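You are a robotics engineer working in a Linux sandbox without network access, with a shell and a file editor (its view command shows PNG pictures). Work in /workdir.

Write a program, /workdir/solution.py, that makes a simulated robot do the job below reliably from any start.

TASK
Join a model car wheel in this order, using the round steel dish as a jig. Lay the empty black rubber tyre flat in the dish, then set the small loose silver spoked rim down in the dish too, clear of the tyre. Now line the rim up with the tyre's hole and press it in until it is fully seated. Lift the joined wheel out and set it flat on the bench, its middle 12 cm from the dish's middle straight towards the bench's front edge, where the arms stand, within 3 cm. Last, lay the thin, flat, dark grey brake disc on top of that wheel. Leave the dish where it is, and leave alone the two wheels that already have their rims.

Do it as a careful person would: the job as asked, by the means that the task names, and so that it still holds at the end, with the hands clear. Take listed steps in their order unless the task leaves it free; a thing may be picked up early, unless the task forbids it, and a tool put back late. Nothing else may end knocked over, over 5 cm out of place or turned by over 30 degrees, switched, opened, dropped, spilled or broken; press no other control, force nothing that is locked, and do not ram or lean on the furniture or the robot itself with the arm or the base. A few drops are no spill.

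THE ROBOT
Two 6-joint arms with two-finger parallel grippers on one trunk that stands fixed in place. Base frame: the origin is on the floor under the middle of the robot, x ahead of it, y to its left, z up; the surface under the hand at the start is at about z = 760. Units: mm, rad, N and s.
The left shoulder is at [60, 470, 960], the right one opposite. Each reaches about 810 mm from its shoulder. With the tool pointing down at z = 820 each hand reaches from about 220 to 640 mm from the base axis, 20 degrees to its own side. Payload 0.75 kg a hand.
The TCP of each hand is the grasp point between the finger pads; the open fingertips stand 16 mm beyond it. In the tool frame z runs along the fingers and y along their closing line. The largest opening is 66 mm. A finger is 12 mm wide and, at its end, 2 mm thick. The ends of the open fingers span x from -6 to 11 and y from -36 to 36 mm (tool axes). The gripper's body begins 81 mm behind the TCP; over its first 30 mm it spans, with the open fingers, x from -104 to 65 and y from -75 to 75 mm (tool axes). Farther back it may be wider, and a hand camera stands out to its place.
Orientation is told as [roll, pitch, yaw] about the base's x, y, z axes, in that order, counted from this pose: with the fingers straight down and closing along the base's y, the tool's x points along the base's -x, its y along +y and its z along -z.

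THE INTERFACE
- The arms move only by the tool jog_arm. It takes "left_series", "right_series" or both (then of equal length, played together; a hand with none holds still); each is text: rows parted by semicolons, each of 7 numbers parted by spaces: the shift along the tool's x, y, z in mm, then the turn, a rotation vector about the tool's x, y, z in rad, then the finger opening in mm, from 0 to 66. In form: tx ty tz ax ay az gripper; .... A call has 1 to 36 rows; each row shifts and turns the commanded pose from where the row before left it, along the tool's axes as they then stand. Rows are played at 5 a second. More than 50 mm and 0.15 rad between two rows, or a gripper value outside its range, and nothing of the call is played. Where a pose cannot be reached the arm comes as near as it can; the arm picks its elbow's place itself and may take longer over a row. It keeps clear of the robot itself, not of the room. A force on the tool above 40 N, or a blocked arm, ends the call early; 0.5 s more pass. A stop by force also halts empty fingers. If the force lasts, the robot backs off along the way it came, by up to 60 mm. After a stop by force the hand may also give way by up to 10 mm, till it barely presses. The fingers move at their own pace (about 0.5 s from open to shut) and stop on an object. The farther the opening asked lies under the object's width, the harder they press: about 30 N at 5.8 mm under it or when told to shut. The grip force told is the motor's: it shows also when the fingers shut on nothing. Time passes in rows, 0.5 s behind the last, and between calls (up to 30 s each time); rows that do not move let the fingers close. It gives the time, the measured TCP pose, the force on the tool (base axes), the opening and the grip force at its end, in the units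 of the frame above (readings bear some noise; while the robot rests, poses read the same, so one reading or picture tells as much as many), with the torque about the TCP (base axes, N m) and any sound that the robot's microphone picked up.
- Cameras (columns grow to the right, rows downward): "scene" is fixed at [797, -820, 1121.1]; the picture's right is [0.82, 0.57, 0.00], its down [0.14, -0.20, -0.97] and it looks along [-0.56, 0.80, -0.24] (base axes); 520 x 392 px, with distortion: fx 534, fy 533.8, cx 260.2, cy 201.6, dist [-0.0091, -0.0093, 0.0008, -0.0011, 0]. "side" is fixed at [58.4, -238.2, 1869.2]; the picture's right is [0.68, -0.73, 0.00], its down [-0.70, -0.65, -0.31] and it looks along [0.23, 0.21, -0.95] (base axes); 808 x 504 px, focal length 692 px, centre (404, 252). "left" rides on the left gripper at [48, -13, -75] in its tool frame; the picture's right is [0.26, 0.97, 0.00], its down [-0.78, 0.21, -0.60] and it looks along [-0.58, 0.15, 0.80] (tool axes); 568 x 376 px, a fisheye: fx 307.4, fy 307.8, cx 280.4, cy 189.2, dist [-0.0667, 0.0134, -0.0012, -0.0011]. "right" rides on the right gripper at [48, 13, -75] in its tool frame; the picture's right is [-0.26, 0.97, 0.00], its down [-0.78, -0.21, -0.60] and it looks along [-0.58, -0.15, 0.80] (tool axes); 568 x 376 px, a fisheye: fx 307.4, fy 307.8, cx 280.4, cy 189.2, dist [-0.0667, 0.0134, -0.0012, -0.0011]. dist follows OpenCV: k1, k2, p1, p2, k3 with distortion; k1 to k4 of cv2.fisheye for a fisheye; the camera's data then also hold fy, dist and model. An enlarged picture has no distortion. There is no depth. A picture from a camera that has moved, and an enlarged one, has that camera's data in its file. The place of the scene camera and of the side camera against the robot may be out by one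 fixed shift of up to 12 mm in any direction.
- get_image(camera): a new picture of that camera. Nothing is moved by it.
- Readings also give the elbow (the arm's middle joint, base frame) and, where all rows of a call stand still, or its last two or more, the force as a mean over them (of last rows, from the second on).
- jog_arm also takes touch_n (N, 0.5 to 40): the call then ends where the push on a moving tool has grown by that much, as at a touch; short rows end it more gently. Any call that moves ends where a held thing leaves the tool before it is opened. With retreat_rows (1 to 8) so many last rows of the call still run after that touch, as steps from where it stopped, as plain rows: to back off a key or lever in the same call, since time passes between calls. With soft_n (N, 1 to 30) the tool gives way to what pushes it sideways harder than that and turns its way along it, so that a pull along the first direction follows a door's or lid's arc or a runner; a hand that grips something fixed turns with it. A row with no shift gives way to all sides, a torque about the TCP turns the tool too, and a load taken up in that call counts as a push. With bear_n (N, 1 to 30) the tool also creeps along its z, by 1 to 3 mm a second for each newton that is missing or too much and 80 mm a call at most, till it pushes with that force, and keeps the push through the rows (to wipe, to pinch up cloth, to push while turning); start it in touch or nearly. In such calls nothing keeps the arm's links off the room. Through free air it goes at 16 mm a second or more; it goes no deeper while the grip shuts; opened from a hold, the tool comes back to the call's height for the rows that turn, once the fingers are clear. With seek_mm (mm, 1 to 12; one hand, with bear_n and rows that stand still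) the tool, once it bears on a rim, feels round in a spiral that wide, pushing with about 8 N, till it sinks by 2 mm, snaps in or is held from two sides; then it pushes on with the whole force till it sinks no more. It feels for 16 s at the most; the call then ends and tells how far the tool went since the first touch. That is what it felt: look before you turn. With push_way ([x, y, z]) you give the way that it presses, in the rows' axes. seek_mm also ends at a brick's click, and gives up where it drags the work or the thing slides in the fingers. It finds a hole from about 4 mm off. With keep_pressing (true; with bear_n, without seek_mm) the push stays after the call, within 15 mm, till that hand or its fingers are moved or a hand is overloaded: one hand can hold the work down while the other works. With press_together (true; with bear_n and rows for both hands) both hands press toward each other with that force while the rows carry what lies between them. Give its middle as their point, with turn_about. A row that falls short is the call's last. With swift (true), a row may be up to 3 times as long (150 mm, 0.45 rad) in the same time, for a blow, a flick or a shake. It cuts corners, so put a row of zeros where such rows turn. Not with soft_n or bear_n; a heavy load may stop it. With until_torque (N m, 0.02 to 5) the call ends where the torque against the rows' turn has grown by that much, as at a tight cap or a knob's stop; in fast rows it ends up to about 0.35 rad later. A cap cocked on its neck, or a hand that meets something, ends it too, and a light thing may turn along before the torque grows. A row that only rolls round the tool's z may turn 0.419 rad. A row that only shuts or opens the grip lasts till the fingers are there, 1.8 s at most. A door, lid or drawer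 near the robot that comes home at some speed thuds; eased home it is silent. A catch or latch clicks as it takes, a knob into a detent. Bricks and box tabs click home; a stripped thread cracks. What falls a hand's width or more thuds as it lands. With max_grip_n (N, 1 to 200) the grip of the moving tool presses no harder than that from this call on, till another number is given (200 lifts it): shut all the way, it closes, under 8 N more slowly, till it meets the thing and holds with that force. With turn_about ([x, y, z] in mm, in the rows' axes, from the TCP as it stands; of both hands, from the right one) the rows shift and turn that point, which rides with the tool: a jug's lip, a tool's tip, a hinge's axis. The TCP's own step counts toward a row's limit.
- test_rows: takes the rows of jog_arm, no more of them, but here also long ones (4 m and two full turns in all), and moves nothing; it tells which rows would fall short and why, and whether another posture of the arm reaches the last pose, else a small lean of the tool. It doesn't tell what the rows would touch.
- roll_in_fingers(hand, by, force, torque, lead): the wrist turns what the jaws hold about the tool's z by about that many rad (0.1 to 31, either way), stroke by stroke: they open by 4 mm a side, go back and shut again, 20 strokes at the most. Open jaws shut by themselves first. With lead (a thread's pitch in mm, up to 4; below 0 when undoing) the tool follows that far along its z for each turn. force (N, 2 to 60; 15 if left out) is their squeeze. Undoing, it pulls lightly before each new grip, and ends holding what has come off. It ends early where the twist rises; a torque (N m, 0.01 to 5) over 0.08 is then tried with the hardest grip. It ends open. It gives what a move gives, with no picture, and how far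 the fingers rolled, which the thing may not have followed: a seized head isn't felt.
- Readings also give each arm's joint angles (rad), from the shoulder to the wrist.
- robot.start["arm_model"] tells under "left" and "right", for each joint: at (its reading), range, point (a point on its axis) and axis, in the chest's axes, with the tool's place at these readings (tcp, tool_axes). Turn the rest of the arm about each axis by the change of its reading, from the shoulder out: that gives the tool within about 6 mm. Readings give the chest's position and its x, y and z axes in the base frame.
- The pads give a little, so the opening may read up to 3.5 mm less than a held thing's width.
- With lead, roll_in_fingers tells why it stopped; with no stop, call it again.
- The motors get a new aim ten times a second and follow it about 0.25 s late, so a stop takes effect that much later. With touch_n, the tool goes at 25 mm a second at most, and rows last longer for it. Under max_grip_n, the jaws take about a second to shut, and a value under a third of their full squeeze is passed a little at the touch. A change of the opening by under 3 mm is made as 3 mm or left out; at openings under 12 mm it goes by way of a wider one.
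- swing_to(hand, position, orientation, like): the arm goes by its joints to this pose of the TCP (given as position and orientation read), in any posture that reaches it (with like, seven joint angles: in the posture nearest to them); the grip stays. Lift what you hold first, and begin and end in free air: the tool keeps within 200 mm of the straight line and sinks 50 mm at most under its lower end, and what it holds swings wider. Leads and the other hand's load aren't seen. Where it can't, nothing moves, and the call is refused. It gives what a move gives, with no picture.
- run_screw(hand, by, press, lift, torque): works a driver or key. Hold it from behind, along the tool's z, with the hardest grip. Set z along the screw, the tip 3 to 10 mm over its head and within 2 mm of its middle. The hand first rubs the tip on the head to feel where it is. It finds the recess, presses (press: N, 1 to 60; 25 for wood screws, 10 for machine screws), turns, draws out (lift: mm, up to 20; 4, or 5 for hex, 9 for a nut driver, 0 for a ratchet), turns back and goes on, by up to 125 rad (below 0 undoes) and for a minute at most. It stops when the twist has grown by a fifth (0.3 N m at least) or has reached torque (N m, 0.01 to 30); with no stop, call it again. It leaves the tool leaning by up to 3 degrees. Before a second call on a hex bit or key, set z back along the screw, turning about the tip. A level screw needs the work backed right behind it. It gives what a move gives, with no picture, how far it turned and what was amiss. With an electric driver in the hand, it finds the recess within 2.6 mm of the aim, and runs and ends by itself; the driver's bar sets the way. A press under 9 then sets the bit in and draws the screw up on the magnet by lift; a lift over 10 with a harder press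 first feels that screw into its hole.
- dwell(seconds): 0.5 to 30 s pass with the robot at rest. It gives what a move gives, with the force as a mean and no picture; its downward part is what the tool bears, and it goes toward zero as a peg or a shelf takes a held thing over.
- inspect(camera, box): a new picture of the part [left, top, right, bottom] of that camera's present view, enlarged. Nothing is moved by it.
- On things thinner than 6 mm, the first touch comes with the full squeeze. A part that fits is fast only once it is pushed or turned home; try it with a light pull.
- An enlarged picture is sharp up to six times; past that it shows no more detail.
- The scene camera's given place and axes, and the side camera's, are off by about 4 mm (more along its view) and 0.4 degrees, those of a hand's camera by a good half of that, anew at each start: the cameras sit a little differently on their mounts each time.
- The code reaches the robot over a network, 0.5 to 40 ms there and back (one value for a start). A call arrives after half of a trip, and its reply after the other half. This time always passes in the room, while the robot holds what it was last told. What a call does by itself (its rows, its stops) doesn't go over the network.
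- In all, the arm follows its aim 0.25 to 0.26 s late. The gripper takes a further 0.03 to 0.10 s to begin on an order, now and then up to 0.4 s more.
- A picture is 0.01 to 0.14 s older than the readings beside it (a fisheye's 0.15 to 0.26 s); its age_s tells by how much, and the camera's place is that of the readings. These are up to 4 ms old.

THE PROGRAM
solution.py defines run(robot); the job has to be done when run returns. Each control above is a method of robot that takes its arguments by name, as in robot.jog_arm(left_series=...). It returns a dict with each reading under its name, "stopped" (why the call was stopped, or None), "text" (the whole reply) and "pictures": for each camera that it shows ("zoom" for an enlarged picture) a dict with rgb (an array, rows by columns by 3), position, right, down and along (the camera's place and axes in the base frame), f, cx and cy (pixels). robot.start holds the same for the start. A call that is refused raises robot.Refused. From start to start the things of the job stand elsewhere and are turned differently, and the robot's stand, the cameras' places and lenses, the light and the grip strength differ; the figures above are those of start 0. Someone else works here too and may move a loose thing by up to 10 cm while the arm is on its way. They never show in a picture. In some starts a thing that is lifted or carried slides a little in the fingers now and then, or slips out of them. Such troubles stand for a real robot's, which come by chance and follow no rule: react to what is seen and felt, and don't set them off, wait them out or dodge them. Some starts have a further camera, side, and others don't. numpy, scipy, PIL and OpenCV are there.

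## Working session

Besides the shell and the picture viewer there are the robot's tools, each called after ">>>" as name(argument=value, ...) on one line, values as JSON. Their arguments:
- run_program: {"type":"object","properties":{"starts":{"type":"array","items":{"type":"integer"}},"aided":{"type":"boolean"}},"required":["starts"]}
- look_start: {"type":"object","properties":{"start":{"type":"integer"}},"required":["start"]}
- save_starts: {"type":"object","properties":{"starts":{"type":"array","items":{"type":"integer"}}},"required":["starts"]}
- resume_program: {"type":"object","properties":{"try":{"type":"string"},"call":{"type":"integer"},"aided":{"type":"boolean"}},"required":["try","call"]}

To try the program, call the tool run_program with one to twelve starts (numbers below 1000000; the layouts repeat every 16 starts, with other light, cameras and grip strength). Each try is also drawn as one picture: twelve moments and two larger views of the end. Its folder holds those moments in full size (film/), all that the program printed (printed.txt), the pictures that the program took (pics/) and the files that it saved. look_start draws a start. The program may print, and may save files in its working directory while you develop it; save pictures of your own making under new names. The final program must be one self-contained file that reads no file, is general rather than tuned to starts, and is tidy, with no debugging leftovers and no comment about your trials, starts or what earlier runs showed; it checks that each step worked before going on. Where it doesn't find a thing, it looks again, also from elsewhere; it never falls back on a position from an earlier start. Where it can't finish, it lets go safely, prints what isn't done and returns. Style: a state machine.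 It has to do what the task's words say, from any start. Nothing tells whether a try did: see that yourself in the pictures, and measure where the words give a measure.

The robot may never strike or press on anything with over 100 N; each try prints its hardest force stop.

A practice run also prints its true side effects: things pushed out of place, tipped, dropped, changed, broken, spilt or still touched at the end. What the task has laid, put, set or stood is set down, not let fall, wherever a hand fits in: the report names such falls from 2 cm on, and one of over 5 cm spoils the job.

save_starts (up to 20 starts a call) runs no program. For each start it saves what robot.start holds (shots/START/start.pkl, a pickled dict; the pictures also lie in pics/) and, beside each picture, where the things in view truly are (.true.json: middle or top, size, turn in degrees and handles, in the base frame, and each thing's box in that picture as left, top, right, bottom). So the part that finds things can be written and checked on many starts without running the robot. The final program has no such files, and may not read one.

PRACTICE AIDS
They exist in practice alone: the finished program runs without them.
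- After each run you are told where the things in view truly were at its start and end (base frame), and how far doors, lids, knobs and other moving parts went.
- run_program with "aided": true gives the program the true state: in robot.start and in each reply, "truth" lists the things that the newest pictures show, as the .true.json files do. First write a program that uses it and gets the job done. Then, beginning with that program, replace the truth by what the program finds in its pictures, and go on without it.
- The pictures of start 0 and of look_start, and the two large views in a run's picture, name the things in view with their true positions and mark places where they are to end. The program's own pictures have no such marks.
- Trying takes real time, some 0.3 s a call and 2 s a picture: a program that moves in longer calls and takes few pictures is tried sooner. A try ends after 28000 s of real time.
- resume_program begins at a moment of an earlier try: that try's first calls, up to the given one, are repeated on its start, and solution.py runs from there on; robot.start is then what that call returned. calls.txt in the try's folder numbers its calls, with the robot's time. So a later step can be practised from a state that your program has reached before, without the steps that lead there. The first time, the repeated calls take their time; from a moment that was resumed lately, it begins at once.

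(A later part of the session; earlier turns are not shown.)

View /workdir/v/a.png

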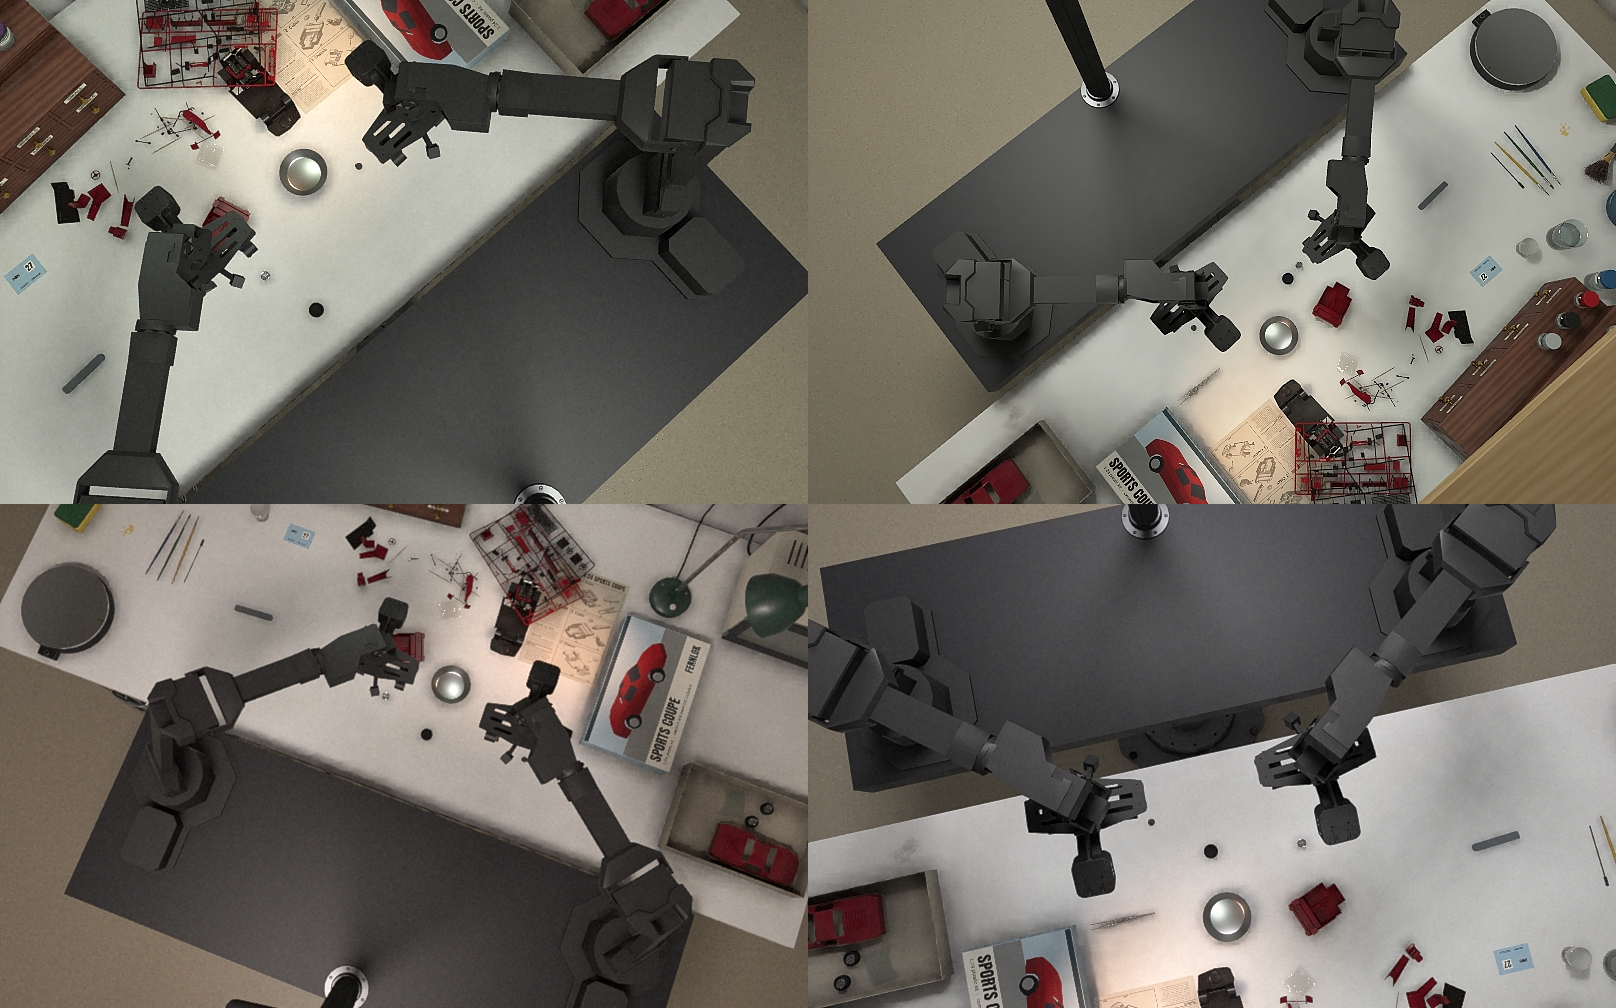

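View /workdir/v/b.png

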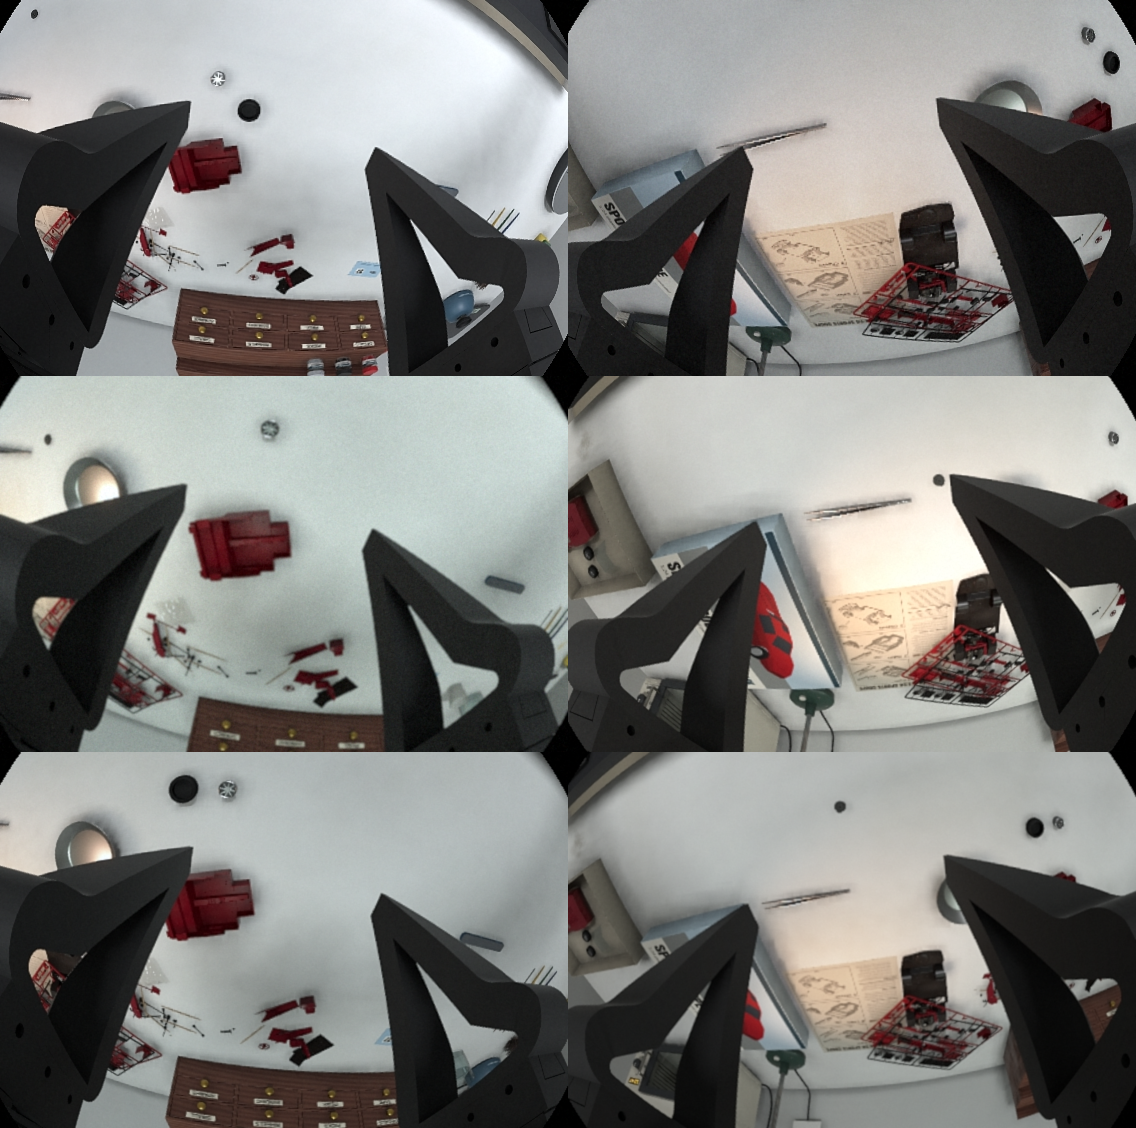

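```bash
cd /workdir; cat > lib.py <<'EOF'
import numpy as np, cv2, pickle
from scipy.spatial.transform import Rotation as Rot
R0=np.diag([-1.,1.,-1.])
def rmat(rpy): return Rot.from_euler('xyz',rpy).as_matrix()@R0
def rpy(R): return Rot.from_matrix(R@R0.T).as_euler('xyz')
def project(pic,P):
    P=np.atleast_2d(np.array(P,float))-pic['position']
    v=P@np.array([pic['right'],pic['down'],pic['along']]).T
    return proj_cam(pic,v)
def proj_cam(pic,v):
    v=np.atleast_2d(v)
    fy=pic.get('fy',pic['f'])
    if pic.get('model')=='fisheye':
        r=np.hypot(v[:,0],v[:,1]); th=np.arctan2(r,v[:,2]); k=pic['dist']
        td=th*(1+k[0]*th**2+k[1]*th**4+k[2]*th**6+k[3]*th**8)
        s=td/np.maximum(r,1e-9)
        return np.c_[pic['cx']+pic['f']*v[:,0]*s,pic['cy']+fy*v[:,1]*s]
    return np.c_[pic['cx']+pic['f']*v[:,0]/v[:,2],pic['cy']+fy*v[:,1]/v[:,2]]
class Arm:
    def __init__(s,robot,side):
        s.r=robot; s.side=side; s.last=robot.start
        s.p=np.array(robot.start[side+'_position']); s.R=rmat(robot.start[side+'_orientation']); s.g=66
    def pos(s): return np.array(s.last[s.side+'_position'])
    def rot(s): return rmat(s.last[s.side+'_orientation'])
    def go(s,p=None,R=None,g=None,step=30,hold=0,**kw):
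        p=s.p if p is None else np.array(p,float); R=s.R if R is None else R; g=s.g if g is None else g
        rv=Rot.from_matrix(s.R.T@R).as_rotvec()
        n=int(max(1,np.ceil(np.linalg.norm(p-s.p)/step),np.ceil(np.linalg.norm(rv)/0.12)))
        rows=[]; Rc=s.R.copy()
        for i in range(n):
            t=Rc.T@(p-s.p)/n
            rows.append(' '.join('%.4f'%x for x in [*t,*(rv/n),g]))
            Rc=Rc@Rot.from_rotvec(rv/n).as_matrix()
        rows+=['0 0 0 0 0 0 %.2f'%g]*hold
        s.last=s.r.jog_arm(**{s.side+'_series':';'.join(rows)},**kw)
        s.p=p; s.R=R; s.g=g
        L=s.last
        print('go',s.side,'cmd',np.round(p,1),'rpy',np.round(rpy(R),3),'g',g,'-> t',L['time'],'err',np.round(s.pos()-p,1),np.round(Rot.from_matrix(s.rot()@R.T).as_rotvec(),3),'F',L[s.side+'_force'],'w',L[s.side+'_grip_width'],L[s.side+'_finger_force'],L['stopped'])
        return s.last
def zoom(robot,cam,pic,P,half):
    u,v=project(pic,P)[0]
    return robot.inspect(camera=cam,box=[int(u-half),int(v-half),int(u+half),int(v+half)])
EOF
cat > solution.py <<'EOF'
import sys; sys.path.insert(0,'/workdir')
from lib import *
def run(robot):
    T={t['name']:t for t in robot.start['truth']['things']} if isinstance(robot.start['truth'],dict) else {t['name']:t for t in robot.start['truth']}
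    print(T)
    print([m for m in dir(robot) if not m.startswith('_')])
    L=Arm(robot,'left'); Rr=Arm(robot,'right')
    ty=np.array(T['front model tyre']['centre']); rim=np.array(T['front silver model wheel']['centre']); dish=np.array(T['steel parts dish']['centre']); disc=np.array(T['grey brake disc']['centre'])
    r=Rr.go([350,-250,950],rmat([0,0,0]))
    print(r['text']); print(r.keys(), r['pictures'].keys())
    r=zoom(robot,'side',robot.start['pictures']['side'],dish,35)
    print(r['text']); print({k:(v if k!='rgb' else v.shape) for k,v in r['pictures']['zoom'].items()})
    for P in (ty,rim,dish):
        L.go(P+[0,0,100],rmat([0,0,0]))
        L.go(P+[0,0,50],rmat([0,0,0]))
        L.go(hold=3)
        r=robot.get_image(camera='left')
        print(r['text'])
        r=zoom(robot,'left',r['pictures']['left'],P,70 if P is not dish else 130)
        print({k:(v if k!='rgb' else v.shape) for k,v in r['pictures']['zoom'].items()})
        L.go(P+[0,0,100],rmat([0,0,0]))
    L.go([350,200,900])
    Rr.go(disc+[0,0,100]); Rr.go(disc+[0,0,45])
    r=robot.get_image(camera='right')
    r=zoom(robot,'right',r['pictures']['right'],disc,70)
    Rr.go(g=15,hold=3)
    r=robot.get_image(camera='right')
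    r=robot.inspect(camera='right',box=[200,80,360,240])
    Rr.go(g=0,hold=3)
    r=robot.inspect(camera='right',box=[200,80,360,240])
    r=robot.get_image(camera='scene')
    r=zoom(robot,'scene',r['pictures']['scene'],Rr.pos(),45)
EOF
```

```text
(no output)
```

>>> run_program(starts=[0], aided=true)

```text
start 0: the program ran to its end; ended at 23 s after 32 calls; force stops 0; side effects: none; picture: runs/002_start0/film.png
truly, at the start (base frame, mm): front model tyre middle [421.0, 143.0, 765.0], turned 175.0 degrees; steel parts dish middle [478.0, -18.0, 768.0], turned -90.0 degrees; front silver model wheel middle [390.0, 100.0, 764.0], turned -90.0 degrees; bench front strip top [315.0, 50.0, 760.0], turned -90.0 degrees; grey brake disc middle [325.0, -181.0, 762.0], turned 89.0 degrees; steel tweezers middle [456.0, -250.0, 764.0], turned -90.0 degrees; tweezers leaf middle [451.0, -250.0, 763.0], turned to -0.0 degrees (shut 0.0, open 4.0); red cabin tub middle [506.0, 102.0, 771.0], turned -70.0 degrees; black chassis pan middle [667.0, -105.0, 770.0], turned -90.0 degrees; small clear bag middle [630.0, 38.0, 763.0]; red headlamp cover pair middle [658.0, 25.0, 761.0], turned -99.0 degrees; instruction sheet middle [704.0, -237.0, 760.0], its own corners [[576.0, -146.0, 760.0], [575.0, -328.0, 760.0], [832.0, -329.0, 760.0], [833.0, -147.0, 760.0]], 100% lying open; kit box lid middle [595.0, -432.0, 780.0], turned 0.0 degrees; model engine middle [718.0, -107.0, 774.0], turned -90.0 degrees; toothpick middle [687.0, 30.0, 766.0], turned -171.0 degrees; red dashboard middle [693.0, 16.0, 769.0], turned -169.0 degrees
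truly, at the end (base frame, mm): front model tyre middle [421.0, 143.0, 765.0], turned 175.0 degrees; steel parts dish middle [478.0, -18.0, 768.0], turned -90.0 degrees; front silver model wheel middle [390.0, 100.0, 764.0], turned -90.0 degrees; bench front strip top [315.0, 50.0, 760.0], turned -90.0 degrees; grey brake disc middle [325.0, -181.0, 762.0], turned 89.0 degrees; steel tweezers middle [456.0, -250.0, 764.0], turned -90.0 degrees; tweezers leaf middle [451.0, -250.0, 763.0], turned to -0.0 degrees (shut 0.0, open 4.0); red cabin tub middle [506.0, 102.0, 771.0], turned -70.0 degrees; grey sanding stick middle [465.0, 450.0, 762.0], turned -86.0 degrees; red car seat middle [625.0, 251.0, 771.0], turned -150.0 degrees; black chassis pan middle [667.0, -105.0, 770.0], turned -90.0 degrees; left-hand red intake duct middle [647.0, 215.0, 765.0], turned -52.0 degrees; kit box lid middle [595.0, -432.0, 780.0], turned 0.0 degrees; small clear bag middle [630.0, 38.0, 763.0]; instruction sheet middle [704.0, -237.0, 760.0], its own corners [[576.0, -146.0, 760.0], [575.0, -328.0, 760.0], [832.0, -329.0, 760.0], [833.0, -147.0, 760.0]], 100% lying open; red headlamp cover pair middle [658.0, 25.0, 761.0], turned -99.0 degrees
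truly, parts that move: tweezers leaf turns from 0 (shut) to 4 (open) degrees: -0 at the start, -0 to -0 on the way, -0 at the end
ge_s': 0.217, 'rgb': (568, 568, 3)}
go left cmd [421. 143. 865.] rpy [0. 0. 0.] g 66 -> t 6.3 err [ -4.4   2.8 -17.9] [0.021 0.03  0.005] F [-0.6, 0.5, -8.4] w 66.1 0.1 None
go left cmd [390. 100. 864.] rpy [0. 0. 0.] g 66 -> t 7.2 err [-0.2  3.5 -3.4] [0.005 0.009 0.003] F [-9.0, 10.6, -3.6] w 66.1 0.1 None
go left cmd [390. 100. 814.] rpy [0. 0. 0.] g 66 -> t 8.1 err [ 2.8 -1.4  8.5] [-0.011 -0.005  0.003] F [3.2, -2.1, 5.3] w 66.1 0.0 None
go left cmd [390. 100. 814.] rpy [0. 0. 0.] g 66 -> t 9.4 err [ 2.1 -1.1  6.9] [-0.009 -0.004  0.003] F [2.6, -1.9, 5.5] w 66.1 0.0 None
taken
{'position': array([343.5,  86.8, 895.6]), 'right': array([-0.2588,  0.9658, -0.0107]), 'down': array([0.7727, 0.2136, 0.5977]), 'along': array([ 0.5796,  0.1465, -0.8016]), 'f': 1061.2, 'cx': 264.6, 'cy': 634.2, 'age_s': 0.217, 'rgb': (568, 568, 3)}
go left cmd [390. 100. 864.] rpy [0. 0. 0.] g 66 -> t 10.3 err [ -2.9   4.  -17.6] [0.024 0.026 0.003] F [-1.9, 1.0, -8.3] w 66.1 0.1 None
go left cmd [478. -18. 868.] rpy [0. 0. 0.] g 66 -> t 11.7 err [-26.3  39.4   1.9] [-0.004  0.002  0.003] F [-8.7, 8.7, 2.6] w 66.1 0.0 None
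go left cmd [478. -18. 818.] rpy [0. 0. 0.] g 66 -> t 12.8 err [-31.1  43.7 -22.7] [0.03  0.03  0.005] F [26.3, -28.9, -5.4] w 66.1 0.0 None
go left cmd [478. -18. 818.] rpy [0. 0. 0.] g 66 -> t 14.1 err [-31.   43.6 -22.2] [0.028 0.028 0.005] F [21.9, -24.2, -5.1] w 66.1 0.1 None
taken
{'position': array([400.8,  10.4, 871.9]), 'right': array([-0.2598,  0.9651,  0.0329]), 'down': array([0.7917, 0.1934, 0.5795]), 'along': array([ 0.553 ,  0.1765, -0.8143]), 'f': 418.2, 'cx': 553.4, 'cy': 314.6, 'age_s': 0.205, 'rgb': (568, 568, 3)}
go left cmd [478. -18. 868.] rpy [0. 0. 0.] g 66 -> t 15.1 err [-27.2  38.6   2. ] [-0.005 -0.     0.003] F [-11.9, 14.0, -0.2] w 66.1 0.0 None
go left cmd [350. 200. 900.] rpy [0. 0. 0.] g 66 -> t 17.5 err [-28.4  36.5  -7. ] [0.009 0.014 0.002] F [11.7, -11.3, -2.3] w 66.1 0.0 None
go right cmd [ 325. -181.  862.] rpy [0. 0. 0.] g 66 -> t 18.8 err [ 1.3 -0.8  5.4] [ 0.007 -0.008 -0.002] F [-2.6, -3.3, 4.3] w 66.1 0.2 None
go right cmd [ 325. -181.  807.] rpy [0. 0. 0.] g 66 -> t 19.7 err [3.8 2.9 8.2] [ 0.01  -0.014 -0.002] F [4.2, 3.1, 5.6] w 66.1 0.0 None
go right cmd [ 325. -181.  807.] rpy [0. 0. 0.] g 15 -> t 21.3 err [3.8 2.6 5.8] [ 0.01  -0.014 -0.002] F [3.5, 3.7, 4.2] w 15.4 0.0 None
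go right cmd [ 325. -181.  807.] rpy [0. 0. 0.] g 0 -> t 22.9 err [3.5 2.3 5.5] [ 0.01  -0.014 -0.002] F [2.4, 2.8, 5.0] w 0.0 21.1 None
```

```bash
cd /workdir; ls runs/*; ls runs/002_start0/pics; cat runs/002_start0/calls.txt | cut -c1-200; cut -c1-600 runs/002_start0/printed.txt | head -60
```

```text
calls.txt
film
film.png
pics
printed.txt
solution.py
000_left.json
000_left.png
000_right.json
000_right.png
000_scene.json
000_scene.png
000_side.json
000_side.png
002_zoom.json
002_zoom.png
007_left.json
007_left.png
008_zoom.json
008_zoom.png
013_left.json
013_left.png
014_zoom.json
014_zoom.png
020_left.json
020_left.png
021_zoom.json
021_zoom.png
027_right.json
027_right.png
028_zoom.json
028_zoom.png
030_right.json
030_right.png
031_zoom.json
031_zoom.png
034_zoom.json
034_zoom.png
035_scene.json
035_scene.png
036_zoom.json
036_zoom.png
1 1.4 s jog_arm
2 1.4 s inspect
3 3.1 s jog_arm
4 4.0 s jog_arm
5 5.3 s jog_arm
6 5.3 s get_image
7 5.3 s inspect
8 6.3 s jog_arm
9 7.2 s jog_arm
10 8.1 s jog_arm
11 9.4 s jog_arm
12 9.4 s get_image
13 9.4 s inspect
14 10.3 s jog_arm
15 11.7 s jog_arm
16 12.8 s jog_arm
17 14.1 s jog_arm
18 14.1 s get_image
19 14.1 s inspect
20 15.1 s jog_arm
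21 17.5 s jog_arm
22 18.8 s jog_arm
23 19.7 s jog_arm
24 19.8 s get_image
25 19.8 s inspect
26 21.3 s jog_arm
27 21.3 s get_image
28 21.3 s inspect
29 22.9 s jog_arm
30 22.9 s inspect
31 22.9 s get_image
32 22.9 s inspect
{'front model tyre': {'name': 'front model tyre', 'centre': [421.0, 143.0, 765.0], 'size': [26.0, 25.0, 10.0], 'yaw': 175.0, 'tilt': 0, 'foot_top_z': [760.0, 770.0]}, 'steel parts dish': {'name': 'steel parts dish', 'centre': [478.0, -18.0, 768.0], 'size': [88.0, 84.0, 17.0], 'yaw': -90.0, 'tilt': 0, 'foot_top_z': [760.0, 777.0]}, 'front silver model wheel': {'name': 'front silver model wheel', 'centre': [390.0, 100.0, 764.0], 'size': [15.0, 15.0, 8.0], 'yaw': -90.0, 'tilt': 0, 'foot_top_z': [760.0, 768.0]}, 'bench front strip': {'name': 'bench front strip', 'top': [315.0, 50.0, 760.0], 'size'
['Refused', 'start']
go right cmd [ 350. -250.  950.] rpy [0. 0. 0.] g 66 -> t 1.4 err [ 1.   3.9 -5.1] [-0.009  0.012 -0.001] F [12.7, 10.5, 2.5] w 66.1 0.0 None
time: 1.4
left_position: [323.7, 144.3, 1016.5]
left_orientation: [0.009, 0.007, 0.0]
left_force: [-5.9, 6.8, -4.5]
left_ft_torque: [-0.23, -0.32, 0.01]
left_grip_width: 66.1
left_finger_force: 0.1
left_joint angles: [0.89, 0.216, 0.0, 1.436, 0.002, 1.503, 0.888]
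left_elbow: [136.9, 375.1, 1240.0]
right_position: [351.0, -246.1, 944.9]
right_orientation: [-0.009, 0.012, -0.001]
right_force: [12.7, 10.5, 2.5]
right_ft_torque: [-0.19, 0.35, -0.05]
right_grip_width: 66.1
right_finger_force: 0.0
right_joint angles: [0.654, 0.103, 0.0, 1.834, 0.002, 1.22, 0.656]
right_elbow: [132.2, -414.9, 1252.0]
right joints allow a turn about the tool's z of: [2.269, -3.665]
chest position: [0.0, 0.2, 960.0]
chest axes: [[1.0, 0.0, 0.0], [0.0, 1.0, 0.0], [0.0, 0.0, 1.0]]
dict_keys(['stopped', 'text', 'time', 'left_position', 'left_orientation', 'left_force', 'left_ft_torque', 'left_grip_width', 'left_finger_force', 'left_joint angles', 'left_elbow', 'right_position', 'right_orientation', 'right_force', 'right_ft_torque', 'right_grip_width', 'right_finger_force', 'right_joint angles', 'right_elbow', "right joints allow a turn about the tool's z of", 'chest position', 'chest axes', 'truth', 'pictures']) dict_keys([])
7.20 times; it has an f, cx and cy of its own
{'position': array([  58.4, -238.2, 1869.2]), 'right': array([ 0.6794, -0.7338,  0.    ]), 'down': array([-0.6973, -0.6456, -0.3114]), 'along': array([ 0.2285,  0.2116, -0.9503]), 'f': 4985.0, 'cx': -107.2, 'cy': 640.8, 'age_s': 0.066, 'rgb': (504, 808, 3)}
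go left cmd [421. 143. 865.] rpy [0. 0. 0.] g 66 -> t 3.1 err [-3.4  0.7  4.1] [-0.     0.005  0.003] F [-12.8, 11.1, 0.6] w 66.1 0.1 None
go left cmd [421. 143. 815.] rpy [0. 0. 0.] g 66 -> t 4.0 err [ 1.8 -2.9  8.9] [-0.01  -0.007  0.005] F [2.9, -1.9, 6.3] w 66.1 0.2 None
go left cmd [421. 143. 815.] rpy [0. 0. 0.] g 66 -> t 5.3 err [ 1.8 -2.8  7.6] [-0.01  -0.007  0.005] F [2.2, -2.1, 5.3] w 66.1 0.1 None
taken
{'position': array([373.9, 128.4, 897.4]), 'right': array([-0.2602,  0.9655, -0.013 ]), 'down': array([0.771 , 0.2159, 0.5991]), 'along': array([ 0.5811,  0.146 , -0.8006]), 'f': 1061.2, 'cx': 252.0, 'cy': 630.9, 'age_s': 0.217, 'rgb': (568, 568, 3)}
go left cmd [421. 143. 865.] rpy [0. 0. 0.] g 66 -> t 6.3 err [ -4.4   2.8 -17.9] [0.021 0.03  0.005] F [-0.6, 0.5, -8.4] w 66.1 0.1 None
go left cmd [390. 100. 864.] rpy [0. 0. 0.] g 66 -> t 7.2 err [-0.2  3.5 -3.4] [0.005 0.009 0.003] F [-9.0, 10.6, -3.6] w 66.1 0.1 None
go left cmd [390. 100. 814.] rpy [0. 0. 0.] g 66 -> t 8.1 err [ 2.8 -1.4  8.5] [-0.011 -0.005  0.003] F [3.2, -2.1, 5.3] w 66.1 0.0 None
go left cmd [390. 100. 814.] rpy [0. 0. 0.] g 66 -> t 9.4 err [ 2.1 -1.1  6.9] [-0.009 -0.004  0.003] F [2.6, -1.9, 5.5] w 66.1 0.0 None
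taken
{'position': array([343.5,  86.8, 895.6]), 'right': array([-0.2588,  0.9658, -0.0107]), 'down': array([0.7727, 0.2136, 0.5977]), 'along': array([ 0.5796,  0.1465, -0.8016]), 'f': 1061.2, 'cx': 264.6, 'cy': 634.2, 'age_s': 0.217, 'rgb': (568, 568, 3)}
go left cmd [390. 100. 864.] rpy [0. 0. 0.] g 66 -> t 10.3 err [ -2.9   4.  -17.6] [0.024 0.026 0.003] F [-1.9, 1.0, -8.3] w 66.1 0.1 None
go left cmd [478. -18. 868.] rpy [0. 0. 0.] g 66 -> t 11.7 err [-26.3  39.4   1.9] [-0.004  0.002  0.003] F [-8.7, 8.7, 2.6] w 66.1 0.0 None
go left cmd [478. -18. 818.] rpy [0. 0. 0.] g 66 -> t 12.8 err [-31.1  43.7 -22.7] [0.03  0.03  0.005] F [26.3, -28.9, -5.4] w 66.1 0.0 None
go left cmd [478. -18. 818.] rpy [0. 0. 0.] g 66 -> t 14.1 err [-31.   43.6 -22.2] [0.028 0.028 0.005] F [21.9, -24.2, -5.1] w 66.1 0.1 None
taken
{'position': array([400.8,  10.4, 871.9]), 'right': array([-0.2598,  0.9651,  0.0329]), 'down': array([0.7917, 0.1934, 0.5795]), 'along': array([ 0.553 ,  0.1765, -0.8143]), 'f': 418.2, 'cx': 553.4, 'cy': 314.6, 'age_s': 0.205, 'rgb': (568, 568, 3)}
go left cmd [478. -18. 868.] rpy [0. 0. 0.] g 66 -> t 15.1 err [-27.2  38.6   2. ] [-0.005 -0.     0.003] F [-11.9, 14.0, -0.2] w 66.1 0.0 None
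go left cmd [350. 200. 900.] rpy [0. 0. 0.] g 66 -> t 17.5 err [-28.4  36.5  -7. ] [0.009 0.014 0.002] F [11.7, -11.3, -2.3] w 66.1 0.0 None
go right cmd [ 325. -181.  862.] rpy [0. 0. 0.] g 66 -> t 18.8 err [ 1.3 -0.8  5.4] [ 0.007 -0.008 -0.002] F [-2.6, -3.3, 4.3] w 66.1 0.2 None
go right cmd [ 325. -181.  807.] rpy [0. 0. 0.] g 66 -> t 19.7 err [3.8 2.9 8.2] [ 0.01  -0.014 -0.002] F [4.2, 3.1, 5.6] w 66.1 0.0 None
go right cmd [ 325. -181.  807.] rpy [0. 0. 0.] g 15 -> t 21.3 err [3.8 2.6 5.8] [ 0.01  -0.014 -0.002] F [3.5, 3.7, 4.2] w 15.4 0.0 None
go right cmd [ 325. -181.  807.] rpy [0. 0. 0.] g 0 -> t 22.9 err [3.5 2.3 5.5] [ 0.01  -0.014 -0.002] F [2.4, 2.8, 5.0] w 0.0 21.1 None
```

View /workdir/runs/002_start0/film.png

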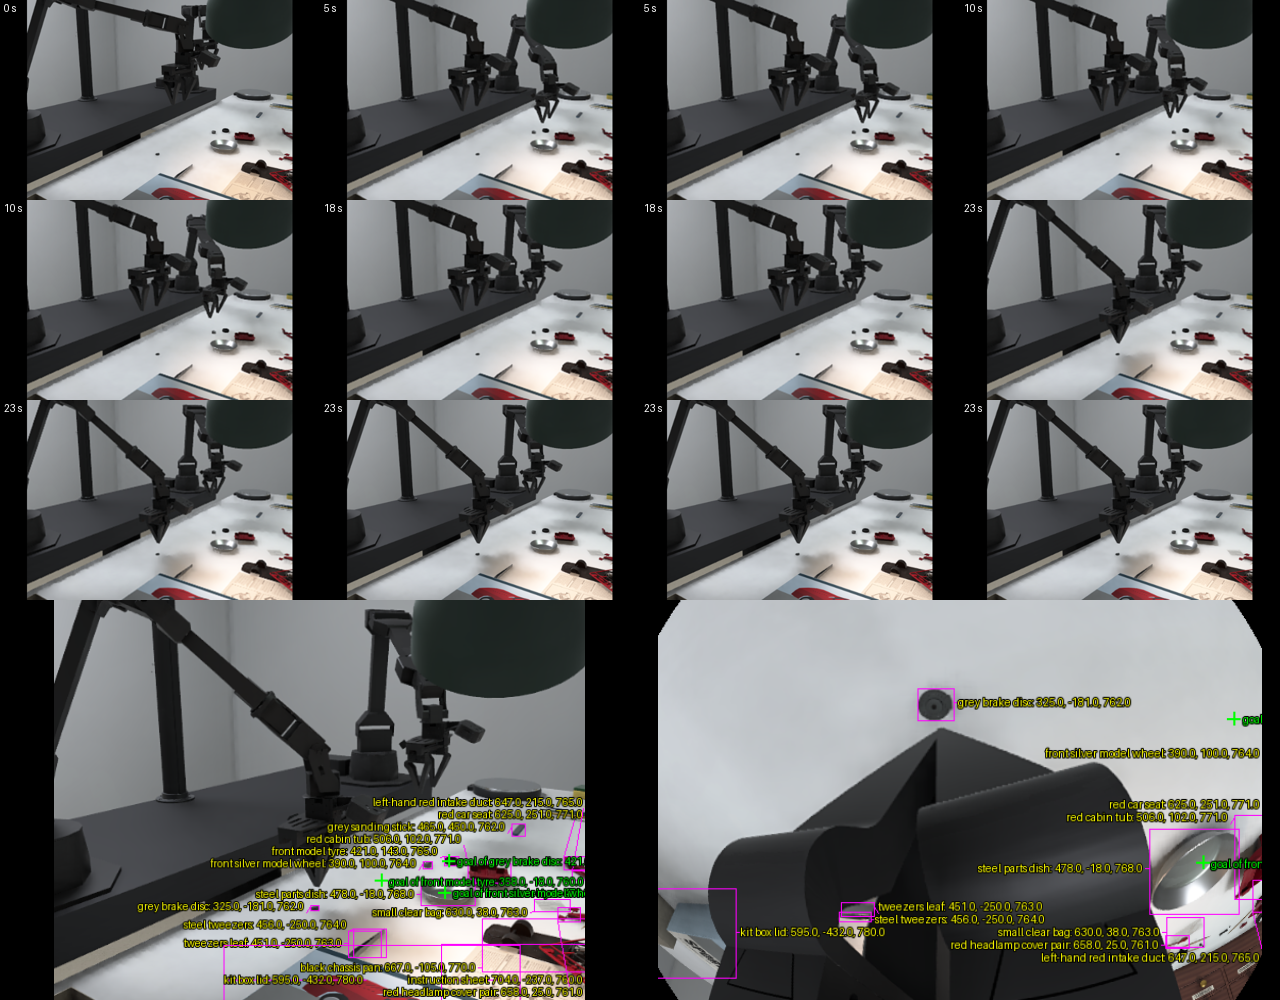

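```bash
cd /workdir; cat > mont.py <<'EOF'
import sys,cv2,numpy as np
def mont(files,out,cols=3,w=520,h=None,gamma=1.0,labels=None):
    ims=[]
    for k,f in enumerate(files):
        im=cv2.imread(f) if isinstance(f,str) else f
        H=h or w
        s=min(w/im.shape[1],H/im.shape[0]); im=cv2.resize(im,None,fx=s,fy=s,interpolation=cv2.INTER_AREA if s<1 else cv2.INTER_CUBIC)
        if gamma!=1: im=(255*(im/255.)**gamma).astype(np.uint8)
        c=np.zeros((H,w,3),np.uint8); c[:im.shape[0],:im.shape[1]]=im[:H,:w]
        lab=labels[k] if labels else (f.split('/')[-1] if isinstance(f,str) else '')
        cv2.putText(c,lab,(4,14),0,0.45,(0,255,255),1); ims.append(c)
    while len(ims)%cols: ims.append(np.zeros_like(ims[0]))
    cv2.imwrite(out,np.vstack([np.hstack(ims[i:i+cols]) for i in range(0,len(ims),cols)]))
if __name__=='__main__':
    mont(sys.argv[4:],'v/m.png',int(sys.argv[1]),int(sys.argv[2]),gamma=float(sys.argv[3]))
EOF
P=runs/002_start0/pics; python3 mont.py 3 500 0.6 $P/002_zoom.png $P/008_zoom.png $P/014_zoom.png $P/020_left.png $P/021_zoom.png $P/028_zoom.png $P/031_zoom.png $P/034_zoom.png $P/036_zoom.png
```

```text
(no output)
```

View /workdir/v/m.png

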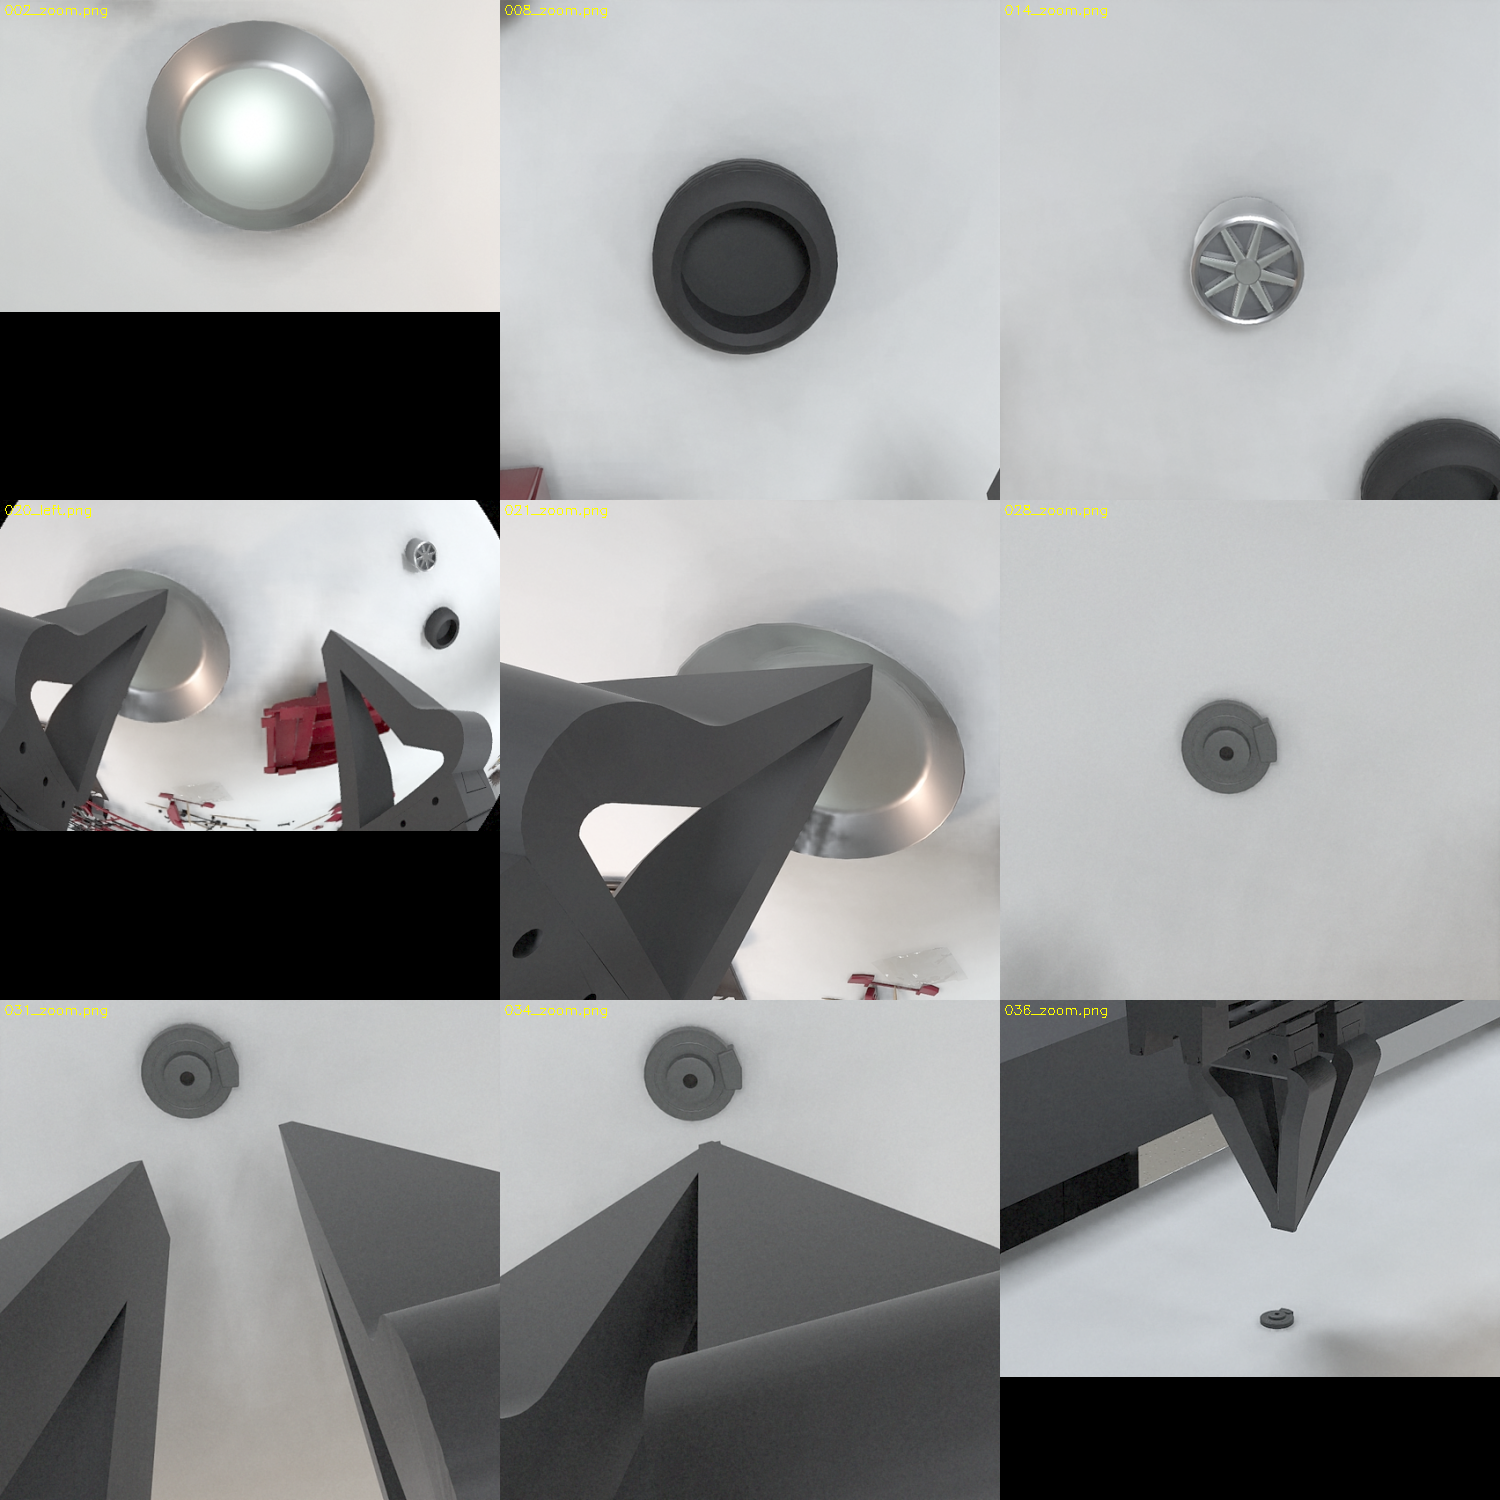

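```bash
cd /workdir; cat > kin.py <<'EOF'
import numpy as np
from scipy.spatial.transform import Rotation as Rot
R0=np.diag([-1.,1.,-1.])
def rmat(rpy): return Rot.from_euler('xyz',rpy).as_matrix()@R0
def rpy(R): return Rot.from_matrix(R@R0.T).as_euler('xyz')
def Ry(a): c,s=np.cos(a),np.sin(a); return np.array([[c,0,s],[0,1,0],[-s,0,c]])
def Rz(a): c,s=np.cos(a),np.sin(a); return np.array([[c,-s,0],[s,c,0],[0,0,1.]])
SG={'right':1,'left':-1}
LT=199.7
def chain(side,q):
    m=SG[side]; P=[];A=[]
    p=np.array([60.,-470.*m,960.]); 
    P.append(p);A.append(np.array([0,0,m*1.])); R=Rz(m*q[0])
    P.append(p);A.append(R[:,1]); R=R@Ry(q[1]); p=p+R@[60,0,300]
    P.append(p);A.append(R[:,1]); R=R@Ry(q[2]); p=p+R@[0,0,300]
    P.append(p);A.append(m*R[:,2]); R=R@Rz(m*q[3])
    P.append(p);A.append(R[:,1]); R=R@Ry(q[4])
    P.append(p);A.append(m*R[:,2]); R=R@Rz(m*q[5]); p=p+R@[0,0,LT]
    return p,R,np.array(P),np.array(A)
def fk(side,q): return chain(side,q)[:2]
def jac(side,q,pt=None):
    p,R,P,A=chain(side,q)
    if pt is not None: p=p+R@pt
    return np.vstack([np.cross(A,p-P).T,A.T])
def ik(side,p,R,q0):
    m=SG[side]; w=p-R[:,2]*LT-np.array([60.,-470.*m,960.])
    h=np.arctan2(w[1],w[0]); r=np.hypot(w[0],w[1]); d=np.hypot(r,w[2]); a=np.hypot(60,300); b=300.; o=np.arctan2(60,300)
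    c=(d*d-a*a-b*b)/(2*a*b)
    if abs(c)>1: return None
    bend=np.arccos(c); q2=np.arctan2(r,w[2])-np.arctan2(b*np.sin(bend),a+b*np.cos(bend))-o; q3=bend+o
    M=(Rz(h)@Ry(q2+q3)).T@R
    q5=np.arccos(np.clip(M[2,2],-1,1)); q4=np.arctan2(M[1,2],M[0,2]); q6=np.arctan2(M[2,1],-M[2,0])
    q=np.array([m*h,q2,q3,m*q4,q5,m*q6])
    q[5]+=2*np.pi*np.round((q0[5]-q[5])/(2*np.pi))
    return q
def qread(r,side): q=r[side+'_joint angles']; return np.array([q[0],q[1],q[3],q[4],q[5],q[6]])
def qfine(r,side):
    return ik(side,np.array(r[side+'_position']),rmat(r[side+'_orientation']),qread(r,side))
def leaned(psi,t):
    z=np.array([np.sin(t)*np.cos(psi),np.sin(t)*np.sin(psi),-np.cos(t)]); x=np.array([np.cos(t)*np.cos(psi),np.cos(t)*np.sin(psi),np.sin(t)])
    return np.c_[x,np.cross(z,x),z]
EOF
python3 -c "
from kin import *
import pickle
for s in range(5):
  d=pickle.load(open(f'shots/{s}/start.pkl','rb'))
  for side in SG:
    a=d['arm_model'][side]; q=np.delete(a['at'],2)
    p,R=fk(side,q)
    print(np.round(p-np.array(a['tcp'])-[0,0,960],2),np.round(p-d[side+'_position'],2),np.round(Rot.from_matrix(R@np.array(a['tool_axes'])).as_rotvec(),4),np.round(qfine(d,side)-q,4))
"
for t in 0 15 30; do python3 -c "
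from kin import *
for P in ([478,-18,762],[390,100,762],[330,-180,762],[538,-13,762]):
  h=np.arctan2(P[1]+470,P[0]-60)
  R=leaned(h+0.2,np.radians($t)); q=ik('right',np.array(P)-16*R[:,2],R,np.array([0,0,0,0,0,2.]))
  print($t,P,None if q is None else np.round(q,2))
"; done
```

```text
[ 0.23  0.28 -0.07] [ 0.33  0.48 -0.27] [0.     0.0008 0.0009] [ 0.     -0.0023  0.0026 -0.0007 -0.0005  0.0001]
[ 0.27 -0.32 -0.04] [ 0.17 -0.32 -0.14] [ 0.      0.0008 -0.0007] [ 0.0002 -0.0013  0.0014 -0.0008 -0.0002 -0.0002]
[ 0.25  0.24 -0.01] [0.55 0.24 0.09] [-0.      0.0007  0.0007] [ 0.0011 -0.002   0.0029 -0.0012 -0.0013  0.0023]
[ 0.23 -0.28 -0.18] [ 0.43 -0.18 -0.28] [-0.0002  0.0008 -0.0008] [ 0.0002 -0.0027  0.0035  0.0004 -0.0021  0.0006]
[ 0.23  0.26 -0.1 ] [0.13 0.16 0.1 ] [-0.0001  0.001   0.0009] [ 0.0005 -0.0016  0.0027 -0.0015 -0.0026  0.002 ]
[ 0.16 -0.34 -0.12] [ 0.26 -0.24  0.08] [-0.0001  0.0009 -0.0008] [ 0.0004 -0.0018  0.0031 -0.0007 -0.0019  0.0012]
[ 0.21  0.31 -0.05] [ 0.11  0.31 -0.05] [-0.      0.0009  0.0009] [ 0.0003 -0.0016  0.0021 -0.0012 -0.0012  0.0013]
[ 0.24 -0.29 -0.06] [ 0.24 -0.19 -0.06] [-0.0001  0.0008 -0.0008] [-0.0001 -0.0017  0.0025  0.0005 -0.0017  0.0004]
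[ 0.21  0.26 -0.14] [ 0.21  0.06 -0.04] [0.     0.0008 0.0009] [ 0.0007 -0.0012  0.0018 -0.0012 -0.0013  0.0024]
[ 0.19 -0.27 -0.2 ] [ 0.19 -0.27 -0.1 ] [ 0.0001  0.0009 -0.0008] [ 0.0002 -0.0013  0.0018 -0.0005 -0.0006  0.0002]
0 [478, -18, 762] None
0 [390, 100, 762] None
0 [330, -180, 762] [0.82 0.48 1.91 0.   0.75 2.94]
0 [538, -13, 762] None
15 [478, -18, 762] [0.8  0.97 0.97 0.07 0.94 2.89]
15 [390, 100, 762] [1.03 1.28 0.35 0.06 1.25 2.91]
15 [330, -180, 762] [0.79 0.39 2.14 0.17 0.36 2.76]
15 [538, -13, 762] None
30 [478, -18, 762] [0.78 0.83 1.34 0.26 0.48 2.7 ]
30 [390, 100, 762] [1.01 0.98 1.04 0.2  0.63 2.77]
30 [330, -180, 762] [0.75 0.36 2.34 2.   0.15 0.9 ]
30 [538, -13, 762] [0.72 0.99 1.01 0.2  0.64 2.77]
```

```bash
cd /workdir; python3 - <<'EOF'
import re
s=open('kin.py').read()
s=s.replace("R=Rz(m*q[0])\n","R=Rz(m*(q[0]+0.0008))\n").replace("p=p+R@[0,0,LT]\n    return p,R,","p=p+R@[0,0,LT]; R=R@Ry(-0.0008)\n    return p,R,")
s=s.replace("m=SG[side]; w=p-R[:,2]*LT","R=R@Ry(0.0008); m=SG[side]; w=p-R[:,2]*LT").replace("q=np.array([m*h,","q=np.array([m*h-0.0008,")
open('kin.py','w').write(s)
EOF
python3 -c "
from kin import *
import pickle
for s in range(3):
  d=pickle.load(open(f'shots/{s}/start.pkl','rb'))
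  for side in SG:
    a=d['arm_model'][side]; q=np.delete(a['at'],2)
    p,R=fk(side,q)
    print(np.round(p-np.array(a['tcp'])-[0,0,960],2),np.round(p-d[side+'_position'],2),np.round(Rot.from_matrix(R@np.array(a['tool_axes'])).as_rotvec(),4),np.round(qfine(d,side)-q,4))
"
cat > jarm.py <<'EOF'
from kin import *
import pickle
LOG=[]
class JArm:
    def __init__(s,robot,side):
        s.r=robot; s.side=side; s.last=robot.start; s.g=66
        s.p=np.array(robot.start[side+'_position']); s.R=rmat(robot.start[side+'_orientation']); s.qc=qfine(robot.start,side)
    def q(s): return qfine(s.last,s.side)
    def pos(s): return np.array(s.last[s.side+'_position'])
    def rot(s): return rmat(s.last[s.side+'_orientation'])
    def goq(s,q=None,g=None,step=30,hold=0,tag='',n=None,**kw):
        q=s.qc if q is None else np.array(q,float); g=s.g if g is None else g
        p,R=fk(s.side,q)
        if n is None: n=int(max(1,np.ceil(np.linalg.norm(p-s.p)/step),np.ceil(np.abs(q-s.qc).max()/0.11)))
        rows=[]
        for i in range(1,n+1):
            p,R=fk(s.side,s.qc+(q-s.qc)*i/n)
            rows.append(' '.join('%.6f'%x for x in [*(s.R.T@(p-s.p)),*Rot.from_matrix(s.R.T@R).as_rotvec(),g]))
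            s.p,s.R=p,R
        rows+=['0 0 0 0 0 0 %.2f'%g]*hold
        for k in range(0,len(rows),36):
            s.last=s.r.jog_arm(**{s.side+'_series':';'.join(rows[k:k+36])},**kw)
        s.qc=q.copy(); s.g=g
        LOG.append(dict(tag=tag,side=s.side,qc=q.copy(),n=n,hold=hold,r={k:v for k,v in s.last.items() if k not in('pictures','text')}))
        if s.last['stopped']: print('STOPPED',s.last['stopped'])
        return s.last
    def target(s,tip,t,delta=0.2):
        m=SG[s.side]; h=np.arctan2(tip[1]+470*m,tip[0]-60); R=leaned(h+m*delta,np.radians(t))
        return ik(s.side,np.array(tip,float)-16*R[:,2],R,np.array([0,0,0,0,0,2.]))
def save(): pickle.dump(LOG,open('log.pkl','wb'))
EOF
cat > solution.py <<'EOF'
import sys; sys.path.insert(0,'/workdir')
from jarm import *
def run(robot):
    L=JArm(robot,'left'); A=JArm(robot,'right')
    L.goq(L.target([330,330,880],10),tag='park')
    q0=A.target([470,-30,850],22)
    A.goq(q0,tag='to',hold=2); print(A.last['text'])
    for j,st,k in [(0,0.005,8),(1,0.006,12),(2,0.006,12),(3,0.012,8),(4,0.008,8),(5,0.012,8)]:
        for v in list(range(1,k+1))+list(range(k-1,-k//2,-1))+[0]:
            q=q0.copy(); q[j]+=v*st; A.goq(q,tag='stair%d'%j)
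    for i in range(6): A.goq(tag='creep',hold=4)
    rng=np.random.default_rng(0)
    for i in range(50):
        r=rng.uniform(400,670); h=rng.uniform(0.45,0.95); t=max(rng.uniform(0,15),(r-560)/3.6+rng.uniform(0,5))
        q=A.target([60+r*np.cos(h),-470+r*np.sin(h),rng.uniform(830,900)],t)
        if q is None: continue
        A.goq(q,tag='rand',hold=1)
    save()
EOF
```

```text
[-0.02  0.54 -0.07] [ 0.08  0.74 -0.27] [ 0.     -0.      0.0017] [-0.001  -0.0019  0.002  -0.0001  0.0003 -0.0002]
[ 0.01 -0.53 -0.04] [-0.09 -0.53 -0.14] [ 0.     -0.     -0.0015] [-0.0009 -0.001   0.0009 -0.0001  0.0004 -0.0006]
[ 0.04  0.48 -0.01] [0.34 0.48 0.09] [-0.     -0.0001  0.0015] [ 0.     -0.0016  0.0024 -0.0007 -0.0005  0.002 ]
[-0.06 -0.56 -0.18] [ 0.14 -0.46 -0.28] [-0.0002 -0.     -0.0016] [-0.0008 -0.0023  0.0028  0.0009 -0.0012  0.0003]
[ 0.06  0.57 -0.1 ] [-0.04  0.47  0.1 ] [-0.0001  0.0002  0.0017] [-0.0005 -0.0011  0.002  -0.0012 -0.0017  0.0017]
[-0.15 -0.57 -0.12] [-0.05 -0.47  0.08] [-0.0001  0.0001 -0.0016] [-0.0007 -0.0014  0.0025 -0.     -0.0012  0.0009]
```

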